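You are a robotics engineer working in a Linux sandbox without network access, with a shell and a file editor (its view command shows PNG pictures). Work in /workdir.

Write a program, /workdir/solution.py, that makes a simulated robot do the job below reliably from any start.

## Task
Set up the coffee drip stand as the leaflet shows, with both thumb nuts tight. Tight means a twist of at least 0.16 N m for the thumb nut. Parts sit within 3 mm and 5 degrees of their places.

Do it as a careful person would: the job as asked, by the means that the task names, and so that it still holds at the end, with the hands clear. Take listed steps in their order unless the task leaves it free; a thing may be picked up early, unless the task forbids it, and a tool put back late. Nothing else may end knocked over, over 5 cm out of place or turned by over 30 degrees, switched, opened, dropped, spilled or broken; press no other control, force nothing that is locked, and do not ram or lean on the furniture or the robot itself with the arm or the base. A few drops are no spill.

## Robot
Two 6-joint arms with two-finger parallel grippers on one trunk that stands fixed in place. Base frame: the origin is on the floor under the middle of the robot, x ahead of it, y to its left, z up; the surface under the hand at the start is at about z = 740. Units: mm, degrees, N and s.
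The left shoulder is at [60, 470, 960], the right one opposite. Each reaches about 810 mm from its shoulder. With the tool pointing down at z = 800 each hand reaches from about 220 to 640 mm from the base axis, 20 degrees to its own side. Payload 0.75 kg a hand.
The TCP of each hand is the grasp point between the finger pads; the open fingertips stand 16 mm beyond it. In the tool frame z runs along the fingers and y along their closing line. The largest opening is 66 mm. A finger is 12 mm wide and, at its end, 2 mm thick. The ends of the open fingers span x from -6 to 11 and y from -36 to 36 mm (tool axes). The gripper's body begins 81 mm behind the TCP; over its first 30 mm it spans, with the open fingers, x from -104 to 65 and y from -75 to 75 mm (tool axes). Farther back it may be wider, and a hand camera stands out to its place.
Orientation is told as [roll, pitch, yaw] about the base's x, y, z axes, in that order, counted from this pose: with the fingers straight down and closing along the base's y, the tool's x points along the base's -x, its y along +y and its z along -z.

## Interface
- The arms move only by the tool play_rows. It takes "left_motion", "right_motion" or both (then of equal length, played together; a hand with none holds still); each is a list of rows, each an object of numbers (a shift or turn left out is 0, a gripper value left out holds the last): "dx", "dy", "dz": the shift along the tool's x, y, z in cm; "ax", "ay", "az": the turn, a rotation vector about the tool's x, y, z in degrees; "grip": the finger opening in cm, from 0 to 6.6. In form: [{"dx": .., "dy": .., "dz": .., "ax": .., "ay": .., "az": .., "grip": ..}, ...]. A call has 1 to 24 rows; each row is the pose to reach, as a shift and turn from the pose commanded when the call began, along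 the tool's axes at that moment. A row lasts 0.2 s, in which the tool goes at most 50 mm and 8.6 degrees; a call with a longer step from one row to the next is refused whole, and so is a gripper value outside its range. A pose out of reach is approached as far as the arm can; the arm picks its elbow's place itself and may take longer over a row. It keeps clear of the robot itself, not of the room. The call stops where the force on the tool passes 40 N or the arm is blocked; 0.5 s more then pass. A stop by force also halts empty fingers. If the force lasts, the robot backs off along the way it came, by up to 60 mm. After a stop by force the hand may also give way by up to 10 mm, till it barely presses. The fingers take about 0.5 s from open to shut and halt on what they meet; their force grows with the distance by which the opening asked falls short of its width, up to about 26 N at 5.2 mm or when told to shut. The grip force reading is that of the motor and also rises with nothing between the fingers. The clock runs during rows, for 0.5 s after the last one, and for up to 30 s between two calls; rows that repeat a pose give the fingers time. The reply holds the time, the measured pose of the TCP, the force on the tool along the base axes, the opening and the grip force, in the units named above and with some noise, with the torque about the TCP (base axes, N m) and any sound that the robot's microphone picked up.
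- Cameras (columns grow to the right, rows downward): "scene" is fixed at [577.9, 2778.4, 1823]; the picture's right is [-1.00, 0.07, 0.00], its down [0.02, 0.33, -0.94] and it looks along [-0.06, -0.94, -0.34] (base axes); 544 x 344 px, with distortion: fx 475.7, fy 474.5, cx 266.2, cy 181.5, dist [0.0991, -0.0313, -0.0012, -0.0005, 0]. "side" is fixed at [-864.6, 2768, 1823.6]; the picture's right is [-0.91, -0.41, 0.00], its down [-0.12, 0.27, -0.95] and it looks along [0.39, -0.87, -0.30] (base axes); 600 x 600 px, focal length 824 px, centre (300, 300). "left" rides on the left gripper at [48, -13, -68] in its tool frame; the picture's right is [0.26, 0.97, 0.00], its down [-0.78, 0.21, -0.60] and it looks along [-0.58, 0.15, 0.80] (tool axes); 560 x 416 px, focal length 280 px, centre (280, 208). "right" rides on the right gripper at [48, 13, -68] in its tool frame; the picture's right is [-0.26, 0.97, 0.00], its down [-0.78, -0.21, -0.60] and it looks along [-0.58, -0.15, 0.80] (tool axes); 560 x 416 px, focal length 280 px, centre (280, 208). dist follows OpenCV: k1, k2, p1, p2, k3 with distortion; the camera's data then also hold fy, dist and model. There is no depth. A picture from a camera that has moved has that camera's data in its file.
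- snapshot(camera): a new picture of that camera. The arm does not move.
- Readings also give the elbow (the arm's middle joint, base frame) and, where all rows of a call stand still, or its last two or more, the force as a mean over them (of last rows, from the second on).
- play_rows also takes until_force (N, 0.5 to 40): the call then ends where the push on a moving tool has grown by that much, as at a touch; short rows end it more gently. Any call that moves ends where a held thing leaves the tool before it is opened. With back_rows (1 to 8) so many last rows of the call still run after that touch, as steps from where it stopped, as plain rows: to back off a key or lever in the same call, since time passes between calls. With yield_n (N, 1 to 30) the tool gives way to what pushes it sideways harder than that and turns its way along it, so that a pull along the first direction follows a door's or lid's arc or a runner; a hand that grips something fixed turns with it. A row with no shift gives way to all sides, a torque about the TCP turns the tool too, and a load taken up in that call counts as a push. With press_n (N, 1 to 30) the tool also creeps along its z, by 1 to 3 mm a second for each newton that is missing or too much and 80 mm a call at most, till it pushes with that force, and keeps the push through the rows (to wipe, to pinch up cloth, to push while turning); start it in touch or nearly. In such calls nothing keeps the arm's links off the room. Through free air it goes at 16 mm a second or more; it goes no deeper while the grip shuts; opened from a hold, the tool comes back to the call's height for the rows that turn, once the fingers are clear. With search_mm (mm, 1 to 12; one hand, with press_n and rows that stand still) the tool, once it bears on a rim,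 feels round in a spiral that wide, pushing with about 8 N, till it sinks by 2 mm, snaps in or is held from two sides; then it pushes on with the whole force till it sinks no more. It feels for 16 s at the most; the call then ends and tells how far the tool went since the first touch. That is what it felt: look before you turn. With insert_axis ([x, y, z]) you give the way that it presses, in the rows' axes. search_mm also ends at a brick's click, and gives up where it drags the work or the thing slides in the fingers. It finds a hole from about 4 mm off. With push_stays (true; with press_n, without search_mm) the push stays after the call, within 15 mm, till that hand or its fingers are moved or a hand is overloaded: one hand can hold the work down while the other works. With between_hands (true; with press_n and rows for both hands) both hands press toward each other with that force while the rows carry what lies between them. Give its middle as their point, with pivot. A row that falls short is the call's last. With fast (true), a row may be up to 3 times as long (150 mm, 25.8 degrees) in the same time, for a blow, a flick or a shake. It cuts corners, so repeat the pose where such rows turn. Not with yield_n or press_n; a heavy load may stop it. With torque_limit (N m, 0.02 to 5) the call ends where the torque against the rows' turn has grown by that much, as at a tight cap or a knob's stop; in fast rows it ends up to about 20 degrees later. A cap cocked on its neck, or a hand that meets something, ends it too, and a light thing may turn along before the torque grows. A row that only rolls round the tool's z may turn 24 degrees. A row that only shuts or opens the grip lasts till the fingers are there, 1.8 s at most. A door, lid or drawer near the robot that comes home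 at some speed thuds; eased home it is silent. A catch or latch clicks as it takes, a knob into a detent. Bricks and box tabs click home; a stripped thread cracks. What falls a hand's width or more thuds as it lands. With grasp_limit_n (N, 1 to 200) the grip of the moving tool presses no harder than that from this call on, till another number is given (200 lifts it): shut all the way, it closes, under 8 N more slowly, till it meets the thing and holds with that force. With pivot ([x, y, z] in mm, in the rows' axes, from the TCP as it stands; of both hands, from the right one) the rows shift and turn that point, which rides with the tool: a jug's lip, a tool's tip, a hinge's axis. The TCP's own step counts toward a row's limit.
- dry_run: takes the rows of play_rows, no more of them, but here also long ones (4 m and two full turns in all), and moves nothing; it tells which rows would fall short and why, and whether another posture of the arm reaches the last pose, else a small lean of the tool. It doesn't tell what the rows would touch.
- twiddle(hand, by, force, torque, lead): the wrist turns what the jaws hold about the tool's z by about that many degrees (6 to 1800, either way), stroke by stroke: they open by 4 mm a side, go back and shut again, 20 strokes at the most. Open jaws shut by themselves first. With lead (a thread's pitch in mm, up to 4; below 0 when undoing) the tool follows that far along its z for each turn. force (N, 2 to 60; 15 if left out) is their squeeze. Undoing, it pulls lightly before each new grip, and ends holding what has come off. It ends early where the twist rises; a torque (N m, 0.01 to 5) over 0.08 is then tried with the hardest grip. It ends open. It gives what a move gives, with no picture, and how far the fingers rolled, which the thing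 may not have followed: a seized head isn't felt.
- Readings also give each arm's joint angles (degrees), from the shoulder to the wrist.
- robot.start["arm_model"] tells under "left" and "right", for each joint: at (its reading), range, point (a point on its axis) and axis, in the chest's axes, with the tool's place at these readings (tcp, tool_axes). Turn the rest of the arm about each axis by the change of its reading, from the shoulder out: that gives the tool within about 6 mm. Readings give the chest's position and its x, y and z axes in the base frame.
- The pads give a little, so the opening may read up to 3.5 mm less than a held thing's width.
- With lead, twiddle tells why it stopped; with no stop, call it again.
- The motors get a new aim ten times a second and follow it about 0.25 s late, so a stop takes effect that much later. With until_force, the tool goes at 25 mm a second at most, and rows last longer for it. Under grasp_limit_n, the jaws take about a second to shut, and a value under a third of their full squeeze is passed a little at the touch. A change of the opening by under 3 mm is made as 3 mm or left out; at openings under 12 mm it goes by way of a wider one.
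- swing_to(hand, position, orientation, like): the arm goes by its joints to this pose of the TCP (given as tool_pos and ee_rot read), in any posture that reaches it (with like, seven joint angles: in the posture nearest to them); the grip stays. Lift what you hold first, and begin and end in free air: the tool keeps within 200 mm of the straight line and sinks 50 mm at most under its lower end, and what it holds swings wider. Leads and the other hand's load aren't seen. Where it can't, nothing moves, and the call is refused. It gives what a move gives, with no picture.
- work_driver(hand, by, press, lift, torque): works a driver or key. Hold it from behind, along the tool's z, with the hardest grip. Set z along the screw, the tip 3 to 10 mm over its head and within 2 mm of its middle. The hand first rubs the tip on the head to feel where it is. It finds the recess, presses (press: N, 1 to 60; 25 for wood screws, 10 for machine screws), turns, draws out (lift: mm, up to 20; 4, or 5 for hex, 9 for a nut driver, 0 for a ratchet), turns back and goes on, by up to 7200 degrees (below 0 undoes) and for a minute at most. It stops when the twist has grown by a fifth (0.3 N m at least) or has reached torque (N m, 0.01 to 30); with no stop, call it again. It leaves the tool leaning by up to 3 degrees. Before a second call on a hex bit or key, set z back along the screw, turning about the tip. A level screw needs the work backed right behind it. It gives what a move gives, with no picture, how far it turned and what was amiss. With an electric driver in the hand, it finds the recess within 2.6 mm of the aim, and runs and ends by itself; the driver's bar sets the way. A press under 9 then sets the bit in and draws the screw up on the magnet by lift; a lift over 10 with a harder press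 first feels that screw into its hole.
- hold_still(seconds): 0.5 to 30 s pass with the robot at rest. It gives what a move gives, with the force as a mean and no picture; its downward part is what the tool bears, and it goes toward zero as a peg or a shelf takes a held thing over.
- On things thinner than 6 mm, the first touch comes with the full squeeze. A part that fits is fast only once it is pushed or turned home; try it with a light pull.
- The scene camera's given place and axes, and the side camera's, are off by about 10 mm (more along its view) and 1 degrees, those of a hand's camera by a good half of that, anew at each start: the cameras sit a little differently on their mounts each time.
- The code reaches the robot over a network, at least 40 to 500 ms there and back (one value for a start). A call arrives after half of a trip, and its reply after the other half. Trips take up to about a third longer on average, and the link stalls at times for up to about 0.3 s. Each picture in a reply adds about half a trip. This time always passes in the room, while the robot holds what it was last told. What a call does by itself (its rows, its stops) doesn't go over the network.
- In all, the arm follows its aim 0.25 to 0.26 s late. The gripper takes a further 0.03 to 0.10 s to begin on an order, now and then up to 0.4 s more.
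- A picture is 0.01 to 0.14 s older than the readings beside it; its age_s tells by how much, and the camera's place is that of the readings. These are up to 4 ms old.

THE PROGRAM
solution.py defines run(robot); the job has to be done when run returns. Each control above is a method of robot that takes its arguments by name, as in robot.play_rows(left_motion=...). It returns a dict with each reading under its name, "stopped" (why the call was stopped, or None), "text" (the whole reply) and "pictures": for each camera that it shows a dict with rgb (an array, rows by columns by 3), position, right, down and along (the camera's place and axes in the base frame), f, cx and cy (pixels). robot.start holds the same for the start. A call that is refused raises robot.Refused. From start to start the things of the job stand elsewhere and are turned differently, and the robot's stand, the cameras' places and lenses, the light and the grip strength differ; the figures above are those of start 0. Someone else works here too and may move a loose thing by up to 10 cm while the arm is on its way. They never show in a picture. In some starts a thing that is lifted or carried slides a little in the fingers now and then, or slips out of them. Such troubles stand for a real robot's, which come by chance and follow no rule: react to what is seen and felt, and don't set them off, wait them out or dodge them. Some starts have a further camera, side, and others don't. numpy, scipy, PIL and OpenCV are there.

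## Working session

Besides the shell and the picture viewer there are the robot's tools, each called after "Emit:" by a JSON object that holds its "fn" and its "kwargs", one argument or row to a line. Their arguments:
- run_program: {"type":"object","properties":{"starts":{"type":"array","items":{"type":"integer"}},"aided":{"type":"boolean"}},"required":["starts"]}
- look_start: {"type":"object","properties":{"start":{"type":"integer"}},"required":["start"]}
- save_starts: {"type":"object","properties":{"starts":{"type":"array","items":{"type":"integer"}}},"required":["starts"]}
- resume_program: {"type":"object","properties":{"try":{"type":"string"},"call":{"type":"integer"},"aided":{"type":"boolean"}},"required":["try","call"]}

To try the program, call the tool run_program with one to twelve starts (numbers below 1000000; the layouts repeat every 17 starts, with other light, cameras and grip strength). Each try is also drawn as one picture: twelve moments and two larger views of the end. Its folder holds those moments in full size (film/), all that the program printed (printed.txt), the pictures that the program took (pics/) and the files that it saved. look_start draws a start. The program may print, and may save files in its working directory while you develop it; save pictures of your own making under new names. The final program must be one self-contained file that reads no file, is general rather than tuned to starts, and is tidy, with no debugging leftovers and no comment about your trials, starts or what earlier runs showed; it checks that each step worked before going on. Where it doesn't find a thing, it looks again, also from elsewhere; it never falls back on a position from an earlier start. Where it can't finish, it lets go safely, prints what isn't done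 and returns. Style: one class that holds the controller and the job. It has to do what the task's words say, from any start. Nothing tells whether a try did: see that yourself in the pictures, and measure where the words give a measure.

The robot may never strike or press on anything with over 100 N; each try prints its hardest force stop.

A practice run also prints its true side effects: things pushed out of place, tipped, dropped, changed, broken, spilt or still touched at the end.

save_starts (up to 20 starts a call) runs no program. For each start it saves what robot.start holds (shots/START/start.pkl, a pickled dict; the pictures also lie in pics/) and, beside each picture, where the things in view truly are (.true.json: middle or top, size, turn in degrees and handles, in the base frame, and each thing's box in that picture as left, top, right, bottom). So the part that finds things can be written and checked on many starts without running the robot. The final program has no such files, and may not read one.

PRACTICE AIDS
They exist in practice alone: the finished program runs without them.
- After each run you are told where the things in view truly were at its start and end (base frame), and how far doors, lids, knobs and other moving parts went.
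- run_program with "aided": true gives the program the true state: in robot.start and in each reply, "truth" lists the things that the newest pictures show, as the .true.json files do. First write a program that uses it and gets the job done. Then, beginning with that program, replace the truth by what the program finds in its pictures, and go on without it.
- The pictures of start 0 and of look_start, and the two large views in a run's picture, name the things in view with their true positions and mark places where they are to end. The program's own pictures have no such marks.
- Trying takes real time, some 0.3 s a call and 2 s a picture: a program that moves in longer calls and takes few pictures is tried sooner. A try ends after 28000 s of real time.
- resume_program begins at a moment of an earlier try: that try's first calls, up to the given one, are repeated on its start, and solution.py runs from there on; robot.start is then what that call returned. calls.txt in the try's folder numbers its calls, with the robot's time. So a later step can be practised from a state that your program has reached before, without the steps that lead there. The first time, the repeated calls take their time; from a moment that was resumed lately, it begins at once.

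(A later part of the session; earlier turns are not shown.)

```bash
cd /workdir && cat src/c_pictures.py src/d_finding.py src/e_consts.py
```

```text
# ---------------------------------------------------------------- pictures

DRAWS = np.r_[np.zeros((1, 6)), 1.2 * np.random.default_rng(0).standard_normal((2500, 6))]


def develop(rgb):
    """A picture balanced on its bright ground: sharp, and as brightness and two hues both sharp and soft."""
    image = cv2.GaussianBlur(np.float32(rgb), (0, 0), .6)
    pixels = image[::4, ::4].reshape(-1, 3)
    bright = pixels[pixels.sum(1) >= np.percentile(pixels.sum(1), 75)]
    image *= np.float32([.96, .93, .86] / np.maximum(np.median(bright, 0), 1))
    tones = np.dstack([image.mean(2), -np.diff(np.log(image + .05))])
    return Record(image=image, tones=tones, soft=cv2.GaussianBlur(tones, (0, 0), 1.3), free=np.ones_like(image[..., 0]))


def halved(view):
    """The view at half the size, for things so near that their shapes' small faults would show."""
    small = {name: cv2.resize(getattr(view, name), None, fx=.5, fy=.5, interpolation=cv2.INTER_AREA) for name in ('image', 'tones', 'free')}
    lens = Record(focal=view.lens.focal / 2, centre=view.lens.centre / 2 - .25)
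    return Record(lens=lens, soft=cv2.GaussianBlur(small['tones'], (0, 0), 1.3), **small)


def project(lens, camera, points):
    """Pixels and depths of points."""
    seen = carry(inv(camera), points)
    return lens.focal * seen[..., :2] / np.maximum(seen[..., 2:], 1) + lens.centre, seen[..., 2]


def rays_of(lens, camera, pixels):
    return unit(np.c_[(pixels - lens.centre) / lens.focal, np.ones(len(pixels))]) @ camera[:3, :3].T


def sample(image, pixels, border=cv2.BORDER_REPLICATE):
    pixels = np.float32(pixels)
    return cv2.remap(image, pixels[..., 0], pixels[..., 1], cv2.INTER_LINEAR, borderMode=border)


def uncovered(view, pixels):
    return sample(view.free, pixels.reshape(-1, *pixels.shape[-2:]), cv2.BORDER_CONSTANT).reshape(pixels.shape[:-1]) > .99


def showing(view, camera, T, edges):
    return uncovered(view, project(view.lens, camera, carry(T, edges.points))[0])


def contrast(stuffs):
    """Which change of tone tells two stuffs apart, and how clearly."""
    expected = COLOURS[stuffs[:, 1]] - COLOURS[stuffs[:, 0]]
    telling = expected / (SHADINGS[stuffs] ** 2).sum(1)
    return telling, (telling * expected).sum(1)


def agreement(steps, stuffs):
    """How far steps in tone go the way that is expected between two stuffs; 1 for the full step."""
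    telling, clearness = contrast(stuffs)
    return ((steps * telling).sum(-1) + 8 * np.abs(steps[..., 0]) / (1 + clearness ** 2)) / (1 + clearness)


def edge_offsets(view, pixels, normals, stuffs, reach):
    """Seeks along each normal for the step between two stuffs. Gives its offset and its strength."""
    steps = np.arange(-np.ceil(reach) - 2, np.ceil(reach) + 2.1, .5)
    line = pixels + normals * steps[:, None, None]
    image, tones = sample(view.image, line), sample(view.tones, line)
    slope = norm(image[3:] - image[:-3]) / 1.5
    gate = ramp(agreement(tones[5:] - tones[:-5], stuffs), .04, .25)
    steps, before, peak, after = steps[1:-4, None] + .75, slope[:-2], slope[1:-1], slope[2:]
    merit = ((peak >= before) & (peak > after)) * gate * np.minimum(peak, .25) * np.exp(-.85 * (steps / reach) ** 2)
    best = merit.argmax(0), np.arange(len(pixels))
    before, peak, after = before[best], peak[best], after[best]
    offsets = steps[best[0], 0] + np.clip(.25 * (before - after) / np.minimum(before - 2 * peak + after, -1e-6), -.5, .5)
    return offsets, (merit[best] > 0) * gate[best] * ramp(peak, .015, .12)


def visible_edges(view, camera, bodies, k):
    """The edge points of body k that show in a view, with their normals in the picture and the stuffs beside them."""
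    shape, T = bodies[k]
    eye = camera[:3, 3]
    points, tangents = outline(shape, carry(inv(T), eye))
    spots = carry(T, points)
    pixels, depth = project(view.lens, camera, spots)
    keep = (depth > 15) & uncovered(view, pixels)
    if keep.sum() < 6:
        return Record(points=[])
    points, spots, pixels = points[keep], spots[keep], pixels[keep]
    along = project(view.lens, camera, spots + tangents[keep] @ T[:3, :3].T)[0] - pixels
    normals = unit(along)[:, ::-1] * [1, -1]
    rays = rays_of(view.lens, camera, np.concatenate([pixels + step * normals for step in (-1, 1, 0, -3, 3)]))
    far, stuffs, who = (a.reshape(5, -1) for a in trace(bodies, eye, rays))
    narrow_crease = (FLANKS[stuffs[0]] == FLANKS[stuffs[1]]) & (stuffs[:2] != stuffs[3:]).any(0)
    keep = (stuffs[0] != stuffs[1]) & ~narrow_crease & (who[:2] == k).any(0) & (far[2] > norm(spots - eye) - 1.5)
    stuffs = stuffs[:2, keep].T
    return Record(points=points[keep], normals=normals[keep], stuffs=stuffs, outward=((who[0] == k) * 1. - (who[1] == k))[keep],
                  weights=np.minimum(1, .8 * norm(along[keep])) * ramp(contrast(stuffs)[1], -.8, 3.5))


def edge_slopes(lens, camera, T, edges):
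    """How the edges move in the picture with a twist of their body, and with a likely swelling of its outline."""
    spots = carry(T, edges.points)
    pixels, depth = project(lens, camera, spots)
    depth = np.maximum(depth, 15)
    pull = np.c_[edges.normals * lens.focal, ((lens.centre - pixels) * edges.normals).sum(1)] / depth[:, None] @ camera[:3, :3].T
    return np.c_[pull, np.cross(spots - T[:3, 3], pull), edges.outward * np.hypot(.2, .25 * lens.focal / depth)]


def measure_edges(view, camera, T, edges, reach):
    """Offsets of the edges in the picture, their weights and their slopes."""
    pixels = project(view.lens, camera, carry(T, edges.points))[0]
    offsets, weights = edge_offsets(view, pixels, edges.normals, edges.stuffs, reach)
    return offsets, weights * edges.weights * uncovered(view, pixels), edge_slopes(view.lens, camera, T, edges)


def weigh(slopes, weights, offsets):
    """Information and evidence on a twist whatever the swelling, and the swelling's slopes for a given twist."""
    H, g = slopes.T @ (slopes * weights[:, None]), slopes.T @ (weights * offsets)
    share = np.r_[H[6, :6], g[6]] / (H[6, 6] + 1)
    return H[:6, :6] - np.outer(H[6, :6], share[:6]), g[:6] - H[6, :6] * share[6], share


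def edge_support(view, camera, poses, edges):
    """How well the picture bears the edges out, for many poses of their body at once."""
    take = slice(None, None, 1 + len(edges.points) // 150)
    pixels = project(view.lens, camera, carry(poses, edges.points[take]))[0]
    step = sample(view.soft, pixels + 1.5 * edges.normals[take]) - sample(view.soft, pixels - 1.5 * edges.normals[take])
    rarity = 1 / (.1 + ((edges.normals[take] @ edges.normals[take].T) ** 2).mean(1))
    support = np.clip(agreement(step, edges.stuffs[take]), -.3, .5) * uncovered(view, pixels)
    return support @ (edges.weights[take] * rarity) * take.step


def robust(errors, scale):
    return 1 / (1 + (errors / scale) ** 2) ** 2


def root_of(cov):
    values, vectors = np.linalg.eigh(cov)
    return vectors * np.sqrt(np.maximum(values, 0))


def align(looks, bodies, k, cov):
    """Fits body k to its edges. looks are pairs of view and camera pose; cov tells how far off the body may be."""
    seen = [(view, camera, visible_edges(view, camera, bodies, k)) for view, camera in looks]
    seen = [look for look in seen if len(look[2].points) > 5]
    return fit_edges(seen, bodies[k][1], cov) if seen else Record(pose=bodies[k][1], count=0, quality=0)


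def fit_edges(seen, start, cov):
    """A random search that narrows down, then robust least squares. The quality is the share of edges found."""
    twist, root = np.zeros(6), root_of(cov)

    def measure(reach):
        return [np.concatenate(part) for part in
                zip(*(measure_edges(view, camera, nudge(start, twist), edges, reach) for view, camera, edges in seen))]

    doubt, guesses, scale = np.percentile(norm(measure(1)[2][:, :6] @ root), 80), np.zeros((1, 6)), 1.
    while doubt * scale > 1.5:
        draws = DRAWS[:max(30, int(min(300 * doubt, len(DRAWS)) / len(guesses)))]
        guesses = (guesses[:, None] + scale * draws).reshape(-1, 6)
        support = sum(edge_support(view, camera, nudge(start, guesses @ root.T), edges) for view, camera, edges in seen)
        guesses = guesses[np.argsort(.008 * support.max() * (guesses ** 2).sum(1) - support)[:20]]
        twist, scale = root @ guesses[0], .45 * scale
    swelling = 0
    for reach in (3.5, 2.5, 1.5, 1.5):
        offsets, weights, slopes = measure(reach)
        offsets += slopes[:, :6] @ twist
        for scale in (reach, reach / 2, max(reach / 4, .5)):
            information, evidence, share = weigh(slopes, weights * robust(offsets - slopes @ np.r_[twist, swelling], scale), offsets)
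            twist = np.linalg.solve(np.eye(6) + cov @ information, cov @ evidence)
            swelling = share[6] - share[:6] @ twist
    expected = np.concatenate([edges.weights * showing(view, camera, nudge(start, twist), edges) for view, camera, edges in seen])
    found = np.minimum(3 * weights, expected) * robust(offsets - slopes @ np.r_[twist, swelling], 1.3)
    facing = (np.concatenate([edges.normals for *_, edges in seen]) @ turn(Z, np.arange(6) * 30 * DEG)[:, :2, X].T) ** 4
    overall = found.sum() / (expected.sum() + 3)
    return Record(pose=nudge(start, twist), information=information, evidence=evidence, count=expected.sum(),
                  quality=(overall + ((found @ facing + overall) / (expected @ facing + 1)).min()) / 2)


# ---------------------------------------------------------------- the gripper

OPEN, TIP = 66., 16.


def finger_section(back):
    """Extent of a finger at some distance behind its tip: x from and to, y from and to beyond half the opening."""
    flare = np.maximum(back - 42, 0)
    return -2.2 - .364 * back, 7.6 + .201 * back, .101 * back, 2.1 + .439 * back + 1.4 * np.minimum(flare, 12)


def finger_edges(width):
    """Straight edges of both fingers as the hand camera sees them, as points and tangents."""
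    back = np.linspace(2, 40, 26)
    (_, x1, _, y1), (x0, _, y0, _) = finger_section(back), finger_section(1.5 * back)
    lines = [np.c_[x1, y1, TIP - back][::-1], np.c_[np.linspace(6, -.7, 8), np.zeros(8), np.full(8, TIP)],
             np.c_[x0, y0, TIP - 1.5 * back]]
    points = np.concatenate(lines) + [0, width / 2, 0]
    tangents = np.concatenate([np.tile(unit(line[-1] - line[0]), (len(line), 1)) for line in lines])
    return np.r_[points, points * [1, -1, 1]], np.r_[tangents, tangents * [-1, 1, -1]]


def fit_mount(views, mount):
    """Corrects the camera's place on the hand by the outlines of the fingers. Gives it with the fit's quality."""
    seen = []
    for view in views:
        points, tangents = finger_edges(view.width)
        along = project(view.lens, mount, points + tangents)[0] - project(view.lens, mount, points)[0]
        seen.append((view, mount, Record(points=points, normals=unit(along)[:, ::-1] * [1, -1], weights=np.ones(len(points)),
                                         outward=0, stuffs=np.tile([GROUND, BLACK], (len(points), 1)))))
    fit = max((fit_edges(seen, pose(shift), np.diag(spread(6, .35) ** 2)) for shift in 6 * DRAWS[:5, :3]), key=lambda fit: fit.quality)
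    return inv(fit.pose) @ mount, fit.quality


def finger_free(lens, mount, width):
    """Where the picture is not covered by the fingers."""
    free = np.zeros(lens.size, np.uint8)
    free[3:-3, 3:-3] = 1
    outer, inner = np.array([0, 40, 50, 56, 66]), np.array([90, 0])
    (_, x1, _, y1), (x0, _, y0, _) = finger_section(outer), finger_section(inner)
    rim = np.r_[np.c_[x1, y1 + [0, 0, 2, 6, 30], TIP - outer], [[-10, 80, -70]], np.c_[x0, y0, TIP - inner], [[7.6, 0, TIP]]]
    for s in (-1, 1):
        corners = np.int32(project(lens, mount, (rim + [0, width / 2, 0]) * [1, s, 1])[0].round())
        cv2.fillPoly(free, [corners], 0)
    return np.float32(cv2.erode(free, np.ones((7, 7), np.uint8)))


def cover_balls(view, camera, centres, radii):
    """Takes what some balls hide out of a view."""
    for pixel, depth, radius in zip(*project(view.lens, camera, centres), radii):
        if depth > radius + 10 and norm(pixel) < 2000:
            cv2.circle(view.free, tuple(map(int, pixel)), int(view.lens.focal * (1.1 * radius + 1.5) / depth + 2), 0, -1)


# ---------------------------------------------------------------- finding parts by colour

BOARD_Z = 748.
BOARD, COUNTER_EDGE = np.array([[-190, -430], [130, 430]]), -215
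CELL = 2.
# The tilts at which parts come to rest.
RESTS = dict(beaker=(85.7, 180), cup=(90, 180), disc=(115.8, 180), lid=(139.9, 180), nut=(42.4, 90, 180), brush=(90,), post=(90,))


def make_guise(colour, heights, extent, key=None):
    """How a part may show: its tell-tale colour, the heights and half the extent of that, and how far up the part's axis it lies."""
    return Record(colour=colour, heights=heights, extent=extent, key=key or np.mean(heights))


# Each kind as it shows standing, and fallen over.
GUISES = dict(
    base=[make_guise('warm', [18], (59, 149))], bridge=[make_guise('warm', [18], (29, 148), 10)],
    pan=[make_guise('dark', [9], (45, 98))], grid=[make_guise('steel', [14], (41, 94))], nut=[make_guise('brass', [12], 13, 9)],
    beaker=[make_guise('teal', [65], 26), make_guise('teal', [40], 28, 45)],
    cup=[make_guise('steel', [35, 55], 26), make_guise('steel', [40], 26, 35)],
    disc=[make_guise('red', [33], 8), make_guise('red', [9], 8, 30)],
    lid=[make_guise('dark', [9], 28), make_guise('dark', [20], 25, 5)],
    post=[make_guise('dark', [40, 80, 120], 8), make_guise('dark', [10], (8, 65), 65)],
    brush=[make_guise('brown', [45, 70], 9), make_guise('brown', [11], (9, 24), 54)])


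def colour_cue(soft, sharp, name):
    """How much each pixel looks like a named colour, from 0 to 1."""
    light, redness, yellowness = np.moveaxis(soft, -1, 0)
    warmth = redness + yellowness / 2
    if name == 'steel':
        grain = cv2.blur(np.abs(sharp[..., 0] - light), (7, 7))
        return np.maximum(ramp(light, .75, .55), ramp(grain, .015, .035)) * ramp(warmth, .25, .19)
    return dict(warm=ramp(warmth, .15, .23) * ramp(light, .15, .3), brass=ramp(yellowness, .2, .5) * ramp(redness, .55, .45),
                teal=ramp(redness, -.02, -.22), red=ramp(redness, .4, .55), brown=ramp(warmth, .32, .5) * ramp(light, .55, .45),
                dark=ramp(light, .58, .44) * ramp(np.abs(redness), .27, .18))[name]


def lattice(columns, rows):
    return np.indices((columns, rows)).T.reshape(-1, 2)


def mosaic(views, cues, weights, region, height):
    """The mean of the cues over all views, laid onto a level plane."""
    size = tuple(np.int32((region[1] - region[0]) / CELL))
    total = 0
    for view, cue, weight in zip(views, cues, weights):
        K = np.c_[np.eye(3, 2) * view.lens.focal, [*view.lens.centre, 1]]
        H = K @ inv(view.camera)[:3] @ [[CELL, 0, region[0][X]], [0, CELL, region[0][Y]], [0, 0, height], [0, 0, 1]]
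        total = total + cv2.warpPerspective(np.float32(np.dstack([cue * weight, weight])), H, size, flags=cv2.WARP_INVERSE_MAP | cv2.INTER_LINEAR)
    return total[..., 0] / (total[..., 1] + .05)


def unexplained(view, bodies, colour):
    """How much each pixel counts in the search for a colour: not where known bodies have it, and little if seen aslant."""
    size = np.array(view.free.shape[::-1])
    rays = rays_of(view.lens, view.camera, 4 * lattice(*size // 4) + 1.5)
    tones = COLOURS[trace(bodies, view.camera[:3, 3], rays)[1]].reshape(-1, size[X] // 4, 3)
    known = cv2.dilate(np.uint8(colour_cue(tones, tones, colour) > .1), np.ones((3, 3), np.uint8))
    return view.free * cv2.resize((1 - known) * ramp(-rays[:, Z], .4, 1).reshape(known.shape) ** 2, tuple(size))


def colour_seeds(guise, views, weights, base, region, level, count):
    """The likeliest places for a part in some guise, leaving out the leaflet: score, point and turn. The region is told from base."""
    heights, extent = guise.heights, guise.extent
    cues = [colour_cue(view.soft, view.tones, guise.colour) for view in views]
    plan = np.mean([mosaic(views, cues, weights, base + region, level + height) for height in heights], 0)
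    reach = int((norm(np.ravel(extent)) + 12) / CELL)
    cells = CELL * (np.indices((2 * reach + 1,) * 2).T - reach)
    yaws, scores = np.arange(-90, 90, 5 if np.ndim(extent) else 180) * DEG, []
    for yaw in yaws:
        beyond = (np.abs(cells @ turn(Z, yaw)[:2, :2]) - extent).max(2) if np.ndim(extent) else norm(cells) - extent
        inside, around = beyond < 0, (beyond > 3) & (beyond < 12)
        scores.append(cv2.filter2D(plan, -1, inside / inside.sum() - .8 * around / around.sum(), borderType=cv2.BORDER_CONSTANT))
    best, seeds = np.max(scores, 0), []
    x, y = (region[0] + CELL * np.indices(best.shape[::-1]).T).transpose(2, 0, 1)
    best[(x > 158) & (np.abs(y) < x + 130) | (x < COUNTER_EDGE)] = -1
    for _ in range(count):
        row, column = np.unravel_index(best.argmax(), best.shape)
        point = np.r_[base + [x[row, column], y[row, column]], level + np.mean(heights)]
        seeds.append((best[row, column], point, yaws[np.argmax([score[row, column] for score in scores])]))
        cv2.circle(best, (int(column), int(row)), int((np.min(extent) + 10) / CELL), -1, -1)
    return seeds


def guesses(shape, key, tilt, point, yaw, floor):
    """Poses of a part that rests on a floor at some tilt, with the height key of its axis over a point."""
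    headings = np.arange(0, 360, 30 if tilt % 180 else 360) * DEG
    R = turn(Z, yaw + headings) @ turn(X, tilt * DEG)
    T = pose(point - key * R[..., Z], R)
    return shifted(T, np.outer(floor - carry(T, shape.points)[..., Z].min(1), UP))


def colour_patch(view, bodies, middle, radius):
    """Rays of a view round a place, with the odds on each for every stuff against what the known bodies would show."""
    centre, depth = project(view.lens, view.camera, middle)
    pixels = centre + view.lens.focal * radius / max(depth, radius) * (lattice(49, 49) / 24 - 1)
    free, tones = uncovered(view, pixels), sample(view.tones, pixels[None])[0]
    rays = rays_of(view.lens, view.camera, pixels[free])
    far, stuff, _ = trace(bodies, view.camera[:3, 3], rays)
    likely = -3.5 * np.log(1 + (((tones[free, None] - COLOURS) / SHADINGS) ** 2).sum(-1) / 4) - np.log(SHADINGS.prod(1))
    return Record(eye=view.camera[:3, 3], rays=rays, far=far, odds=np.tanh((likely - likely[np.arange(len(rays)), stuff, None]) / 3))


def backing(patches, shape, T):
    """How far the colours bear out a pose: the sum of the odds over all rays that would meet the part, and their mean."""
    odds = []
    for patch in patches:
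        far, stuff, _ = trace([(shape, T)], patch.eye, patch.rays)
        odds.extend(patch.odds[far < patch.far, stuff[far < patch.far]])
    return sum(odds), sum(odds) / (len(odds) + 5)


def swaying(shape, T, size):
    """Turns six even draws into a twist that moves a part's outline by about so many mm."""
    return lever(-T[:3, :3] @ shape.middle) @ axes_of(T) * np.r_[np.full(3, size), np.minimum(size * shape.sway, 25 * DEG)]


def climb(patches, shape, T):
    """Moves a pose, free in all directions, to where the colours bear it out best."""
    for size, draws in zip((14, 11, 8, 6, 4, 3), DRAWS[:288].reshape(6, -1, 6)):
        twists = draws @ swaying(shape, T, size / 1.2).T
        T = nudge(T, twists[np.argsort([backing(patches, shape, moved)[0] for moved in nudge(T, twists)])[-7:]].mean(0))
    return T


def beyond_board(point):
    """How far a point, told from the stand's base, lies outside the board's edges."""
    return (np.abs(point[..., :2] - BOARD.mean(0)) - (BOARD[1] - BOARD.mean(0))).max(-1)


# ---------------------------------------------------------------- paths and poses

# What an arm's readings may be wrong by: joint offsets, sag per N m, the hand's seat, and all the rest.
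ARM_ERRORS = np.r_[np.array([1.5, 1.2, 1.2, 2.5, 2.5, 2.5, 0, .1, .2, .5, .5, 0]) * DEG, spread(.7, .3), spread(.8, .15)]
# Each joint's droop per N m, the play that friction gives it, and the scatter of where it comes to rest.
DROOP, PLAY, SCATTER = np.array([[0, .17, .12, .4, .3, 0], [.11, 1, .45, .13, .17, .14], [.08, .12, .14, .18, .17, .18]]) * DEG
MODEL_ERROR = np.diag(spread(.15, .15) ** 2)
GOOD_FIT, CLEAR_FIT = .4, .62
# How readily a held part slides and turns along the tool's axes.
IN_HAND = spread([1, .2, 1], [1, 2, .5])
COUNTS = dict(bridge=1, pan=1, grid=1, lid=2, beaker=2, post=2, brush=1, disc=2, cup=2, nut=2)
# Where the left hand looks, told from the stand's base, and its heading in degrees; the right hand mirrors it.
SIGHTS = [(-170, 300, 10), (-40, 420, -20), (110, 340, 15), (100, 170, -15), (-30, 180, 10)]
WORKTOP, ON_BRIDGE = np.array([[-240, -520], [290, 520]]), np.array([[-70, -190], [70, 190]])


def eased(rows):
    """Shares of a way, a row each, that start and end gently."""
    s = np.linspace(0, 1, int(rows) + 2)[1:, None]
    return s * s * (3 - 2 * s)


def joint_path(side, stops):
    fine = np.concatenate([np.linspace(a, b, 20, endpoint=False) for a, b in zip(stops, stops[1:])] + [stops[-1:]])
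    rows = np.maximum(norm(np.diff(forward(side, fine)[:, :3, 3], axis=0)) / 28, norm(np.diff(fine, axis=0)) / (7 * DEG))
    rows = np.r_[0, np.cumsum(rows + 1e-9)]
    return np.stack([np.interp(eased(rows[-1])[:, 0] * rows[-1], rows, joint) for joint in fine.T], 1)


def hand_pose(point, heading=0., lean=0.):
    """The tool pointing down, leant so that the fingers point along heading, with the camera on the near side."""
    return pose(point, turn(Z, heading) @ turn(Y, -lean) @ DOWN)


def viewing_pose(mount, point, distance, heading, lean):
    """A tool pose from which the point shows above the fingertips in the picture."""
    return hand_pose(point, heading, lean) @ pose(-carry(mount, np.multiply.outer(distance, unit(np.array([0, -.42, 1])))))


def strain(q):
    """How awkward a posture is: 0 when easy, infinite beyond the joints' ranges."""
    stooped, straight, flat = q[..., 1] - 63 * DEG, 45 * DEG - q[..., 2], 35 * DEG - q[..., 4]
    rolled, twisted = np.abs(q[..., 3]) - 60 * DEG, np.abs(q[..., 5]) - 100 * DEG
    cost = sum((np.maximum(excess, 0) / (15 * DEG)) ** 2 for excess in (4 * stooped, straight, flat, rolled, twisted / 3))
    return np.where(((q > JOINT_LOW) & (q < JOINT_HIGH)).all(-1), cost, np.inf)


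# ---------------------------------------------------------------- room for the arms

# The board with its two rails, the counter and the walls, all told from the stand's base.
RAILS = [-142, 0, 8]
FIXTURES = make_shape(block(160, 430, -108, 0, at=(-30, 0)) + [b for y in (-75, 75) for b in block(45, 4, 0, RAILS[Z], at=(RAILS[X], y))]
                      + block(300, 900, -108, -8, at=(85, 0)) + block(600, 50, -108, 700, at=(-200, -650))
                      + block(50, 900, -108, 700, at=(435, 0)))
# The leaflet leans back somewhere in this space behind the base.
LEAFLET, LEAFLET_PLACE = make_shape(block(60, 300, -60, 320, at=(60, -10))), pose([150, 0, 0], turn(Y, 15 * DEG))


def gripper_balls():
    """The gripper as balls: centre, radius, the room that it should have, and the finger that it is on."""
    balls = []
    for back, across in ((1.2, 4), (5, 3), (10, 3), (17, 3), (26, 3), (38, 3), (53, 2), (72, 2)):
        x0, x1, y0, y1 = finger_section(back)
        r = (y1 - y0) / 2
        balls += [(x, s * (y0 + r), TIP - back, r, 1.5 + back / 6, s)
                  for x in np.linspace(min(x0, -5) + r, max(x1, 8.5) - r, across) for s in (-1, 1)]
    balls += [(48, y, -86, 22, 14, 0) for y in (-13, 13)]
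    balls += [(x, y, -104, 24, 14, 0) for x in (-18, 10) for y in (-52, -18, 18, 52)]
    balls += [(x, y, z, 34, 16, 0) for x, z in ((-76, -120), (-48, -132)) for y in (-14, 14)]
    return np.array(balls + [(0, 0, z, 40, 18, 0) for z in (-150, -195)])


GRIPPER = gripper_balls()


def hand_balls(T, width):
    centres = GRIPPER[:, :3] + np.multiply.outer(np.multiply.outer(width, GRIPPER[:, 5] / 2), [0, 1, 0])
    return carry(T, centres), GRIPPER[:, 3], GRIPPER[:, 4]


def arm_balls(side, T, width, load=None):
    """Centres, radii and wanted room of balls that cover hand, forearm and load at these tool poses."""
    points = chain(side, backward(side, T))[2]
    forearm = points[..., 3:4, :] + np.linspace(.2, 1, 5)[:, None] * (points[..., 2:3, :] - points[..., 3:4, :])
    parts = [hand_balls(T, width), (forearm, np.full(5, 38), np.full(5, 20))]
    if load:
        rim = load.shape.points[::1 + len(load.shape.points) // 60]
        parts.append((carry(T @ load.pose, rim), np.ones(len(rim)), np.full(len(rim), 4)))
    centres, radii, wanted = zip(*parts)
    return np.concatenate(centres, -2), np.concatenate(radii), np.concatenate(wanted)


def gaps(bodies, centres, reach):
    """Distance of points from the nearest body, reckoned only as far as reach."""
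    points, gap = centres.reshape(-1, 3), np.broadcast_to(reach, centres.shape[:-1]).astype(float).ravel()
    for shape, T in bodies:
        local = carry(inv(T), points)
        near = np.flatnonzero((np.abs(local - shape.middle) - (shape.high - shape.middle) < gap[:, None]).all(1))
        if len(near):
            gap[near] = np.minimum(gap[near], distance(shape, local[near]))
    return gap.reshape(centres.shape[:-1])


def ball_gaps(centres, others):
    """Distance of points from the nearest of some balls."""
    squares = (centres ** 2).sum(-1)[..., None] + (others[0] ** 2).sum(-1)[..., None, :] - 2 * centres @ np.swapaxes(others[0], -1, -2)
    return (np.sqrt(np.abs(squares)) - others[1]).min(-1)


def crowding(share):
    """The cost of having only this share of the room that is wanted."""
    return np.where(share > -.2, 6 * np.maximum(1 - share, 0) ** 2, np.inf)


# ---------------------------------------------------------------- grips and seats

def make_grips(turns, depths, *spots, skews=(0,)):
    """All grips on a kind of part. A spot is a point, a heading, the part's width there and a cost.

    The fingers may also close askew on a part that is hard to reach; it then turns into the square grip."""
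    grips = [Record(pose=hand_pose(point, (heading + skew) * DEG, lean * DEG) @ pose([-.5, 0, depth - TIP]), width=width,
                    cost=cost + (lean / 40) ** 2 + (max(depths) - depth) / 3 + abs(skew) / 4)
             for skew in skews for point, heading, width, cost in spots for depth in depths for lean in np.arange(-22.5, 98, 7.5)]
    table = Record(**{name: np.array([getattr(grip, name) for grip in grips]) for name in ('pose', 'width', 'cost')})
    table.spins, table.square = spin(np.arange(turns) * 2 * np.pi / turns), len(grips) // len(skews)
    return table


GRIPS = dict(
    pan=make_grips(2, (4, 6), *[((43.6, y, 14.5), heading, 2.2, (y / 35) ** 2) for y in (-40, -20, 0, 20, 40) for heading in (90, -90)],
                   *[((0, 96.9, 14.5), heading, 2.2, 2) for heading in (0, 180)], skews=(0, -15, 15)),
    grid=make_grips(2, (6, 10), *[((-x, 0, 28 + x / 6), 0, 4.4, x / 8) for x in (0, 7, 13)], ((0, 0, 28), 90, 30.4, 4), skews=(0, -15, 15)),
    beaker=make_grips(24, (14,), ((0, 0, 58), 0, 56, 0), ((0, 0, 45), 0, 54, 1)),
    post=make_grips(4, (16,), *[((0, 0, z), 0, 15.4, cost) for z, cost in ((112, .3), (90, 0), (65, .3), (45, 1))]),
    bridge=make_grips(2, (7, 11), *[((0, y, 7), 90, 58.2, (y / 30) ** 2) for y in (*range(-80, 81, 20), -95, 95)]),
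    nut=make_grips(24, (4, 6.5), ((0, 0, 11), 0, 27.6, 0)),
    cup=make_grips(24, (14,), ((0, 0, 44), 0, 55.8, 0), ((0, 0, 34), 0, 55.8, 1)),
    disc=make_grips(24, (4, 7), ((0, 0, 32), 0, 13.7, 0)),
    lid=make_grips(24, (3.5, 6), ((0, 0, 20.5), 0, 18, 0)),
    brush=make_grips(24, (6, 10), ((0, 0, 70), 0, 17.7, 0), ((0, 0, 55), 0, 17.7, .5)))

# The leaflet's steps. For each kind: what it sits on, where along and how high on that, how deep it sinks in,
# the room that it has there on each side, and from how high it may be let down.
STEPS = dict(pan=('base', [0], 18, 5, 1.2, 0), grid=('pan', [0], 4, 13.6, 1.5, 0),
             beaker=('grid', [-CUP_Y, CUP_Y], 14.2, 2.8, 3, 0), post=('base', [-POST_Y, POST_Y], 18, 23, .8, 0),
             bridge=('post', [0], 130, 24, .8, 0), nut=('post', [0], 148.5, 5.5, .8, 0),
             cup=('bridge', [-CUP_Y, CUP_Y], -4, 16, 1.6, 0), disc=('cup', [0], 18.7, 39, 2, 20),
             lid=('cup', [0], 52, 6, 2, 0), brush=('bridge', [0], -18.3, 30, 1, 10))
# The thread: its pitch, how far a nut runs down it, and the twist at which the turning stops (N m).
PITCH, RUN, TWIST = 1., 6.5, .22


def for_all_skews(kind, costs):
    """Spreads the costs of leaving a part, in its best turn, from the square grips to all grips."""
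    return np.tile(costs.min(2), len(GRIPS[kind].cost) // GRIPS[kind].square)[..., None]


def rise_of(kind):
    """How far a part has to be lifted to come out of any seat or holder."""
    return max(15, STEPS[kind][3] + 10)


def make_spot(support, place, yaw=0):
    """A seat on which a part is only put down for a while."""
    return Record(supports=[support], place=np.array(place), yaw=yaw, depth=0, room=10, drop=0, final=False)


def behind_stand(T):
    """Whether a pose, told from the base, is out of reach once the stand is up."""
    return (T[..., X, 3] > 50) & (np.abs(T[..., Y, 3]) < 175)


def opened(width, room):
    return np.clip(width + 2 * room, 13, OPEN)


def backed(T, way):
    """The tool drawn back along its fingers."""
    return T @ pose(np.multiply.outer(way, -UP))
```

```bash
cd /workdir && cat src/f_class.py src/g_filter.py src/h_motion.py src/i_survey.py
```

```text
# ---------------------------------------------------------------- the controller and the job

class DripStand:
    def __init__(self, robot):
        self.robot, self.things, self.cov = robot, [], np.zeros((0, 0))
        self.base, self.board, self.dice = None, pose([500, 0, BOARD_Z]), np.random.default_rng(0)
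        self.setbacks, self.last_seen = 0, None
        self.arms = [self.make_arm('left', 1), self.make_arm('right', -1)]
        self.note(robot.start)
        for arm in self.arms:
            arm.seen_at, arm.aim = arm.q, self.command_for(arm, arm.q)
            arm.doubt[:, 0, 0] += (.2 * DEG + PLAY) ** 2

    def make_arm(self, name, side):
        picture = self.robot.start['pictures'][name]
        mount = pose([47.4, -12.3 * side, -67.8], Rotation.from_euler('ZXZ', [-90 - 14.83 * side, 36.64, 180], True).as_matrix())
        return Record(name=name, side=side, mount=mount, errors=np.zeros(24), states=self.add_states(ARM_ERRORS), load=None,
                      lens=Record(focal=picture['f'], centre=np.array([picture['cx'], picture['cy']]) - .5, size=picture['rgb'].shape[:2]),
                      play=PLAY, doubt=np.eye(2) * ((.05 * DEG + .2 * PLAY) ** 2)[:, None, None])

    def note(self, reply):
        self.reply = reply
        for arm in self.arms:
            arm.q, arm.width = read_joints(reply, arm.name, arm.side), reply[arm.name + '_width']

    # ------------------------------------------------------------ where things are

    def add_states(self, deviations):
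        first = len(self.cov)
        self.cov = np.pad(self.cov, (0, len(deviations)))
        self.cov[first:, first:] = np.diag(deviations ** 2)
        return np.arange(first, len(self.cov))

    def add_thing(self, kind, T, deviations):
        thing = Record(kind=kind, shape=SHAPES[kind], pose=T, holder=None, states=self.add_states(deviations), placed=kind == 'base')
        self.things.append(thing)
        return thing

    def reset(self, thing, T, deviations):
        """Forgets what was known of a thing's pose."""
        thing.pose = inv(self.tool(thing.holder)) @ T if thing.holder else T
        self.cov[thing.states] = self.cov[:, thing.states] = 0
        self.loosen(thing, deviations)

    def loosen(self, thing, deviations):
        """A thing may have moved by so much: about its origin, or if it is held, about the grip and along the tool's axes."""
        A = lever(thing.pose[:3, 3] * bool(thing.holder)) * deviations
        self.cov[np.ix_(thing.states, thing.states)] += A @ A.T

    def stir(self, shift):
        """The stand may have been pushed a little, with all that sits on it."""
        A = np.zeros((len(self.cov), 6))
        for thing in self.things:
            if thing.placed:
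                A[thing.states] = lever(thing.pose[:3, 3] - self.base.pose[:3, 3]) * spread([shift, shift, 0], [0, 0, shift / 3])
        self.cov += A @ A.T

    def forget(self, thing):
        """Takes a thing off the map, to be sought again."""
        self.hand_over(thing, None)
        self.things, self.last_seen = [known for known in self.things if known is not thing], thing.pose

    def tool(self, arm, q=None):
        """The true pose of the tool at some joint readings."""
        q = arm.q if q is None else q
        offsets, sag, flange, slack = arm.errors.reshape(4, 6)
        T = forward(arm.side, q + offsets + sag * sagging(arm.side, q)) @ nudge(np.eye(4), flange)
        return pose(T[..., :3, 3] + slack[:3], Rotation.from_rotvec(slack[3:]).as_matrix() @ T[..., :3, :3])

    def joints_for(self, arm, T):
        """The joint readings at which the tool truly has these poses."""
        offsets, sag, flange, slack = arm.errors.reshape(4, 6)
        T = pose(T[..., :3, 3] - slack[:3], Rotation.from_rotvec(-slack[3:]).as_matrix() @ T[..., :3, :3])
        q = backward(arm.side, T @ inv(nudge(np.eye(4), flange))) - offsets
        return q - sag * sagging(arm.side, q)

    def where(self, thing):
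        return self.tool(thing.holder) @ thing.pose if thing.holder else thing.pose

    def bodies(self):
        return [(thing.shape, self.where(thing)) for thing in self.things]

    def tool_sensitivity(self, arm, q, point):
        """How a point that rides on the tool moves with the filter's states."""
        T, J, A = self.tool(arm, q), jacobian(arm.side, q + arm.errors[:6]), np.zeros((6, len(self.cov)))
        A[:, arm.states] = lever(point - T[:3, 3]) @ np.c_[J, J * sagging(arm.side, q), axes_of(T), np.eye(6)]
        return A

    def sensitivity(self, thing):
        """How a thing moves with the filter's states."""
        arm = thing.holder
        A = self.tool_sensitivity(arm, arm.q, self.where(thing)[:3, 3]) if arm else np.zeros((6, len(self.cov)))
        A[:, thing.states] = axes_of(self.tool(arm)) if arm else np.eye(6)
        return A

    def refresh_slack(self, arm, q):
        """The error that the arm's model leaves out is another one in another posture."""
        kept, states = .98 * np.exp(-norm(q - arm.seen_at) / (25 * DEG)), arm.states[18:]
        arm.errors[18:] *= kept
        arm.seen_at = q
        self.cov[states] *= kept
        self.cov[:, states] *= kept
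        self.cov[states, states] += (1 - kept ** 2) * ARM_ERRORS[18:] ** 2

    def hand_over(self, thing, holder):
        """From now on the thing rides on this arm's tool, or with None stands by itself."""
        T, A, change = self.where(thing), self.sensitivity(thing), np.eye(len(self.cov))
        if holder:
            self.refresh_slack(holder, holder.q)
            A = axes_of(self.tool(holder)).T @ (A - self.tool_sensitivity(holder, holder.q, T[:3, 3]))
            T = inv(self.tool(holder)) @ T
            holder.load = thing
        if thing.holder:
            thing.holder.load = None
        change[thing.states] = A
        self.cov = change @ self.cov @ change.T
        thing.pose, thing.holder = T, holder

    def gain(self, cov, A, information):
        """Kalman gain for a measurement of the twist A @ states, and the covariance after it."""
        gain = cov @ A.T @ np.linalg.inv(np.eye(6) + information @ A @ cov @ A.T)
        cov = cov - gain @ information @ A @ cov
        return gain, (cov + cov.T) / 2

    def correct(self, A, information, evidence):
        gain, self.cov = self.gain(self.cov, A, information)
        step = gain @ evidence
        for arm in self.arms:
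            arm.errors += step[arm.states]
        for thing in self.things:
            thing.pose = nudge(thing.pose, step[thing.states])

    def pin(self, thing, T, deviations, support=None):
        """Takes in that a thing has about this pose, on a support or in the room."""
        A, information = self.sensitivity(thing), np.diag(deviations ** -2.)
        if support:
            A = A - lever(T[:3, 3] - support.pose[:3, 3]) @ self.sensitivity(support)
        self.correct(A, information, information @ delta(T, self.where(thing)))

    def snap(self, arm):
        self.note(self.robot.hold_still(seconds=.5))
        view = develop(self.robot.snapshot(camera=arm.name)['pictures'][arm.name]['rgb'])
        view.arm, view.q, view.width, view.lens = arm, arm.q, arm.width, arm.lens
        other = self.other(arm)
        view.other_arm = arm_balls(other.side, self.tool(other), other.width)
        return view

    def camera(self, view):
        return self.tool(view.arm, view.q) @ view.arm.mount

    def absorb(self, view, only=None, suspect=None):
        """Corrects the map and the arm by a picture. Gives the quality of the fit of each thing that should show in it."""
        arm, fits = view.arm, {}
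        view.free = finger_free(view.lens, arm.mount, view.width)
        cover_balls(view, self.camera(view), *view.other_arm[:2])
        self.refresh_slack(arm, view.q)
        view.small = halved(view)
        for thing in sorted(self.things if only is None else only, key=lambda thing: (thing is suspect, -self.prominence(view, thing))):
            fit, A = self.match(view, thing)
            if thing is suspect and not thing.placed and fit.count > 12 and fit.quality < CLEAR_FIT and self.follow(view, thing, fit.quality):
                fit, A = self.match(view, thing)
            if fit.count > 12:
                fits[id(thing)] = fit.quality
                if fit.quality > GOOD_FIT:
                    damping = np.linalg.inv(np.eye(6) + fit.information @ MODEL_ERROR)
                    self.correct(A, damping @ fit.information, damping @ fit.evidence)
        view.camera = self.camera(view)
        return fits

    def match(self, view, thing, T=None, cov=None):
        """Fits a thing in a view, from the map or from a guess. Gives the fit and how it depends on the filter's states."""
        k, bodies, camera = [known is thing for known in self.things].index(True), self.bodies(), self.camera(view)
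        A = self.sensitivity(thing) - self.tool_sensitivity(view.arm, view.q, bodies[k][1][:3, 3])
        near = norm(carry(bodies[k][1], thing.shape.middle) - camera[:3, 3]) < 125
        if T is not None:
            bodies[k] = thing.shape, T
        return align([(view.small if near else view, camera)], bodies, k, A @ self.cov @ A.T + MODEL_ERROR if cov is None else cov), A

    def follow(self, view, thing, quality):
        """Tries whether a thing has slid or tipped, and if the view says so, takes it there."""
        T, fits, size = self.where(thing), [], min(1, 60 / thing.shape.radius)
        frame = self.tool(thing.holder) if thing.holder else pose(carry(T, thing.shape.middle))
        freedom = IN_HAND if thing.holder else spread(1, 1.5)
        swings = (-50, -25, 25, 50) if thing.holder and thing.shape.radius < 35 else ()
        for scale, swing in [(2, 0), (6, 0)] + [(4, swing) for swing in swings]:
            start = frame @ pose(R=turn(Y, swing * DEG)) @ inv(frame) @ T
            about = lever(start[:3, 3] - frame[:3, 3]) @ axes_of(frame) * scale * freedom * np.repeat([1, size], 3)
            rough = self.match(view, thing, start, about @ about.T)[0]
            fits.append(self.match(view, thing, rough.pose, about @ about.T / 9)[0])
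        best = max(fits, key=lambda fit: fit.quality * (fit.count > 12))
        if best.quality < max(quality + .2, .55):
            return False
        self.reset(thing, best.pose, 2 * freedom)
        return True

    def prominence(self, view, thing):
        """How much of a thing should show in a view."""
        pixels, depth = project(view.lens, self.camera(view), carry(self.where(thing), thing.shape.points[::8]))
        return ((depth > 15) & uncovered(view, pixels)).mean() * thing.shape.radius / max(depth.mean(), 60)

    # ------------------------------------------------------------ moving

    def send(self, arm, poses, grip=None, **options):
        """Plays commanded poses, a row each, in one call. Tells whether they all ran."""
        rows = [dict(zip(('dx', 'dy', 'dz', 'ax', 'ay', 'az'), map(float, delta(inv(arm.aim) @ T, np.eye(4)) / spread(10, 1)))) for T in poses]
        if grip is not None:
            rows[0]['grip'] = float(np.clip(grip, 0, OPEN)) / 10
        self.note(self.robot.play_rows(**{arm.name + '_motion': rows}, **options))
        ran = not self.reply['stopped'] and 'out of reach' not in self.reply['text']
        arm.aim = poses[-1] if ran else forward(arm.side, arm.q)
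        return ran

    def play(self, arm, aims, grip=None, **options):
        """Plays commanded poses in steps that a row can take. After a stop the arm is made to stay where it is."""
        poses = [arm.aim]
        for T in aims:
            twist, start = delta(T, poses[-1]), poses[-1]
            count = int(max(norm(twist[:3]) / 48, norm(twist[3:]) / (8.4 * DEG))) + 1
            poses += [nudge(start, twist * (k + 1) / count) for k in range(count)]
        for first in range(1, len(poses), 24):
            if not self.send(arm, poses[first:first + 24], grip, **options):
                arm.stop = self.reply['stopped'] or 'out of reach'
                arm.doubt[:, 0, 0] += (.1 * DEG + PLAY / 2) ** 2
                self.send(arm, [self.command_for(arm, arm.q)])
                if 'torque_limit' not in options or 'torque' not in arm.stop:
                    raise RuntimeError('the %s arm was stopped: %s' % (arm.name, arm.stop))
                return False
        return True

    def command_for(self, arm, q):
        return forward(arm.side, q - DROOP * sagging(arm.side, q))

    def drive(self, arm, path, grip=None, free=True, **options):
        """Follows joint readings, a row each. Each joint is led by the play that its friction gives it."""
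        steps = np.diff(np.vstack([arm.q, path]), axis=0)
        heading = np.sign(steps) * (np.abs(steps).sum(0) > .5 * SCATTER)
        led = path + heading * arm.play
        rows = np.clip(np.vstack([led, led[-1], path[-1]]), JOINT_LOW - [0, 0, 4 * DEG, 0, 0, 0], JOINT_HIGH + .7 * DEG)
        done = self.play(arm, self.command_for(arm, rows), grip, **options)
        if done and free:
            self.learn_play(arm, path[-1], heading[-1], np.abs(steps).sum())
        return done

    def learn_play(self, arm, goal, heading, way):
        """Splits each joint's miss into an error of the commanded pose and an error of the play."""
        arm.doubt += np.diag([.03 * DEG + .0015 * way, .015 * DEG + .0007 * way]) ** 2 * (.5 + PLAY / DEG)[:, None, None] ** 2
        H = np.c_[np.abs(heading), -heading][:, None]
        link = arm.doubt @ H.transpose(0, 2, 1)
        gain = link / (H @ link + SCATTER[:, None, None] ** 2)
        arm.doubt -= gain @ H @ arm.doubt
        offset, more = gain[..., 0].T * np.clip(arm.q - goal, -2 * DEG, 2 * DEG)
        arm.aim, arm.play = self.command_for(arm, goal + offset), np.clip(arm.play + more, 0, 1.8 * DEG)

    def move(self, arm, goal, pace, free=True):
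        """Takes the tool straight to a true pose, at about pace mm a row."""
        start = self.tool(arm)
        twist = delta(goal, start)
        shares = eased(max(norm(twist[:3]) / pace, norm(twist[3:]) / (5 * DEG)))
        self.drive(arm, self.joints_for(arm, nudge(start, shares * twist)), free=free)

    def settle(self, arm, goal, within, free=True):
        """Takes the tool to a true pose and then takes out what it misses."""
        for _ in range(4):
            if norm(delta(goal, self.tool(arm)) * [1, 1, .5 * free, 80, 80, 80]) < within:
                break
            self.move(arm, goal, 8, free=free)

    def set_grip(self, arm, width):
        self.play(arm, [arm.aim], width)

    def travel(self, arm, goal, grip=None):
        """Takes the tool to a true pose round all that is in the way."""
        stops = self.find_way(arm, goal, max(arm.width, grip or 0))
        self.drive(arm, joint_path(arm.side, [arm.q, *stops]), grip)

    def park(self, arm):
        goal = hand_pose([300, 400 * arm.side, 1060])
        if norm(delta(goal, self.tool(arm))) > 40:
            self.travel(arm, goal, None if arm.load else OPEN)

    # ------------------------------------------------------------ finding things

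    def best_views(self, views, shape, T):
        """The three views that show a pose best, and how much of it they show together."""
        spots = carry(T, shape.points[::8])
        seen = [project(view.lens, view.camera, spots) for view in views]
        shares = np.array([((depth > 15) & uncovered(view, pixels)).mean() for view, (pixels, depth) in zip(views, seen)])
        best = np.argsort(shares ** 3 / [norm(spots[0] - view.camera[:3, 3]) ** 2 for view in views])[:-4:-1]
        return [views[k] for k in best], shares[best].sum()

    def fit_guess(self, shape, T, views, others, patches):
        """Fits a part from a rough guess of its pose. The quality is marked down for wrong colours, scant sight and lack of a footing."""
        for size in (4, 1.5):
            about = swaying(shape, T, size)
            fit = align([(view, view.camera) for view in views[:1 if shape.radius > 90 else 3]], others + [(shape, T)], len(others), about @ about.T)
            T = fit.pose
            if fit.quality < .15:
                break
        gap = gaps([(FIXTURES, self.board), *others], carry(T, shape.points), 40).min()
        fit.quality *= (ramp(backing(patches, shape, T)[1], .05, .25) * ramp(self.best_views(views, shape, T)[1], .4, .8) * (fit.count > 15)
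                        * ramp(abs(gap) - shape.radius / 20, 14, 5) * (carry(inv(self.board) @ T, shape.middle)[X] > COUNTER_EDGE))
        fit.shape, fit.merit = shape, (fit.quality - .3) * np.sqrt(fit.count)
        return fit

    def fit_best(self, groups, views, others):
        """The best fit from groups of guesses about one part, each a shape and its poses."""
        shape, T = groups[0][0], groups[0][1][0]
        views = self.best_views(views, shape, T)[0]
        patches = [colour_patch(view, others, carry(T, shape.middle), 1.25 * shape.radius + 20) for view in views]
        starts = [sorted(((*backing(patches, shape, T), shape, T) for T in poses), key=lambda start: -start[0]) for shape, poses in groups]
        starts.sort(key=lambda group: -group[0][0])
        fits = [self.fit_guess(shape, T, views, others, patches) for group in starts for total, mean, shape, T in group[:2]
                if total > .55 * starts[0][0][0] and mean > .1]
        if fits and max(fit.quality for fit in fits) < CLEAR_FIT:
            fits += [self.fit_guess(shape, climb(patches, shape, T), views, others, patches) for (*_, shape, T), *_ in starts[:3]]
        return max(fits, key=lambda fit: fit.merit, default=Record(quality=0))

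    def guesses_at(self, kind, key, point, yaw):
        """All the ways in which a part may rest on what lies under a point."""
        eye = point + 50 * UP
        floor = eye[Z] - min(trace(self.obstacles(), eye, -UP[None])[0][0], 150)
        tilts = (0, 18, *RESTS[kind]) if kind in RESTS else (0,)
        return ([(SHAPES[kind], guesses(SHAPES[kind], key, tilt, point, yaw, floor)) for tilt in tilts]
                + [(IN_HOLDER[kind], guesses(IN_HOLDER[kind], key, 0, point, yaw, floor)) for name in IN_HOLDER if name == kind])

    def find(self, kind, views, count=1, hints=()):
        """Fits of parts of a kind that the views show and the map lacks, best first. Hints are poses to try first."""
        shape, known, found = SHAPES[kind], self.bodies(), []
        fits = [self.fit_best([(shape, [T])], views, known) for T in hints]
        weights = [unexplained(view, known, GUISES[kind][0].colour) for view in views]
        levels = [(WORKTOP, BOARD_Z)] + [(ON_BRIDGE, bridge.pose[Z, 3] + 12) for bridge in self.parts('bridge') if bridge.placed]
        for region, level in levels:
            for guise in GUISES[kind]:
                for score, point, yaw in colour_seeds(guise, views, weights, self.board[:2, 3], region, level, count + 3):
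                    clear = [(fit.shape, fit.pose) for fit in fits if fit.quality > CLEAR_FIT]
                    if score > .1 and len(clear) < count:
                        fits.append(self.fit_best(self.guesses_at(kind, guise.key, point, yaw), views, known + clear))
        for fit in sorted((fit for fit in fits if fit.quality > GOOD_FIT), key=lambda fit: -fit.quality):
            taken = [other.pose for other in found + self.parts(kind)]
            if all(norm((fit.pose - T)[:3] @ [*shape.middle, 1]) > 1.4 * shape.high[X] for T in taken):
                found.append(fit)
        return found[:count]

    def view_of(self, arm, point, heading, distance=340):
        """Takes a picture of a point from above."""
        leans = np.arange(-5, 60, 5)
        T = viewing_pose(arm.mount, np.array(point, float), distance, heading * DEG, leans * DEG)
        self.travel(arm, T[(strain(self.joints_for(arm, T)) + (leans / 20) ** 2).argmin()], OPEN)
        return self.snap(arm)

    def look(self, arm, suspect=None):
        """Takes a picture and corrects the map by it. Gives how well the suspect fits, or None if it is out of view."""
        return self.absorb(self.snap(arm), suspect=suspect).get(id(suspect))

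    def first_views(self, arm):
        """Looks at the middle of the counter until the camera's place on the hand and the stand's base are known."""
        views = []
        for x, y, heading in ((510, -20, -25), (400, 50, -5), (560, 120, 0), (480, -90, -40), (620, 0, -30)):
            views.append(self.view_of(arm, [x, y * arm.side, BOARD_Z], heading * arm.side))
            if len(views) > 1:
                arm.mount, quality = fit_mount(views, arm.mount)
                for view in views:
                    self.absorb(view, [])
                    for fit in [] if self.things else self.find('base', [view]):
                        if fit.quality > .55:
                            self.base = self.add_thing('base', pose([*fit.pose[:2, 3], BOARD_Z]), spread([12, 12, .3], [.02, .02, 1.5]))
                if self.things and quality > .65:
                    break
        if not self.things:
            raise RuntimeError("the stand's base is not in sight")
        for view in views:
            self.absorb(view)
        self.board = self.base.pose
        return views

    def survey(self):
        """Maps the base and all loose parts."""
        views = []
        for arm in self.arms:
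            self.park(arm)
        for arm in self.arms:
            views += self.first_views(arm)
            for x, y, heading in SIGHTS:
                views.append(self.view_of(arm, carry(self.base.pose, np.array([x, y * arm.side, 0])), heading * arm.side))
                self.absorb(views[-1])
            self.park(arm)
        self.board = self.base.pose
        for kind, count in COUNTS.items():
            self.adopt(kind, self.find(kind, views, count), views)

    def parts(self, kind):
        return [thing for thing in self.things if thing.kind == kind]

    def seek(self, kind, hints):
        """Looks for the parts of a kind that the map lacks: where one was last, then all over the counter."""
        places = [carry(self.board, np.array([x, y * side, 0])) for side in (1, -1) for x, y, _ in SIGHTS]
        if self.last_seen is not None:
            near, hints = np.r_[self.last_seen[:2, 3], BOARD_Z], [self.last_seen, *hints]
            places = [near + [x, 0, 0] for x in (0, -60)] + sorted(places, key=lambda place: norm(place - near))
        views, self.last_seen = [], None
        for place in places:
            missing = COUNTS[kind] - len(self.parts(kind))
            if missing:
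                arm = self.arms[int(place[Y] < 0)]
                self.park(self.other(arm))
                x, y, _ = place - shoulder(arm.side)
                views.append(self.view_of(arm, place, np.arctan2(y, x) / DEG + self.dice.uniform(-30, 30), 300))
                self.absorb(views[-1])
                fits = self.find(kind, views, missing, hints) if len(views) > 1 else []
                self.adopt(kind, [fit for fit in fits if fit.quality > CLEAR_FIT - .035 * len(views)], views)

    def adopt(self, kind, fits, views):
        """Adds parts to the map, with what they stand in."""
        things = [self.add_thing(kind, fit.pose, spread(4, 4)) for fit in fits]
        for thing, fit in zip(things, fits):
            if fit.shape is not thing.shape and len(self.parts(HOLDERS[kind])) < COUNTS[kind]:
                holder = self.add_thing(HOLDERS[kind], fit.pose, spread(20, 20))
                self.pin(holder, fit.pose, spread(.6, [.6, .6, 2]), thing)
        for view in views:
            self.absorb(view, things)
        for thing in things:
            self.bed(thing)
        return things

    def bed(self, thing):
        """Takes in that a part on the board, away from its edges, lies in one of its ways of resting."""
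        tilt, hinge = tilt_of(thing.pose), unit(np.cross(UP, thing.pose[:3, Z]))
        miss = min((rest * DEG - tilt for rest in (0, *RESTS.get(thing.kind, ()))), key=abs)
        middle = pose(carry(thing.pose, thing.shape.middle))
        T = nudge(middle, np.r_[0, 0, 0, miss * hinge]) @ inv(middle) @ thing.pose
        height = carry(T, thing.shape.points)[:, Z].min() - BOARD_Z - RAILS[Z] * (thing.kind == 'bridge')
        inside = beyond_board(carry(inv(self.board), middle[:3, 3])) < -6
        if inside and abs(height) < 10 and abs(miss) < np.clip(320 / thing.shape.radius, 5, 20) * DEG:
            self.pin(thing, shifted(T, -height * UP), spread([1e3, 1e3, .3], [.4, .4, 1e3]), self.base)
```

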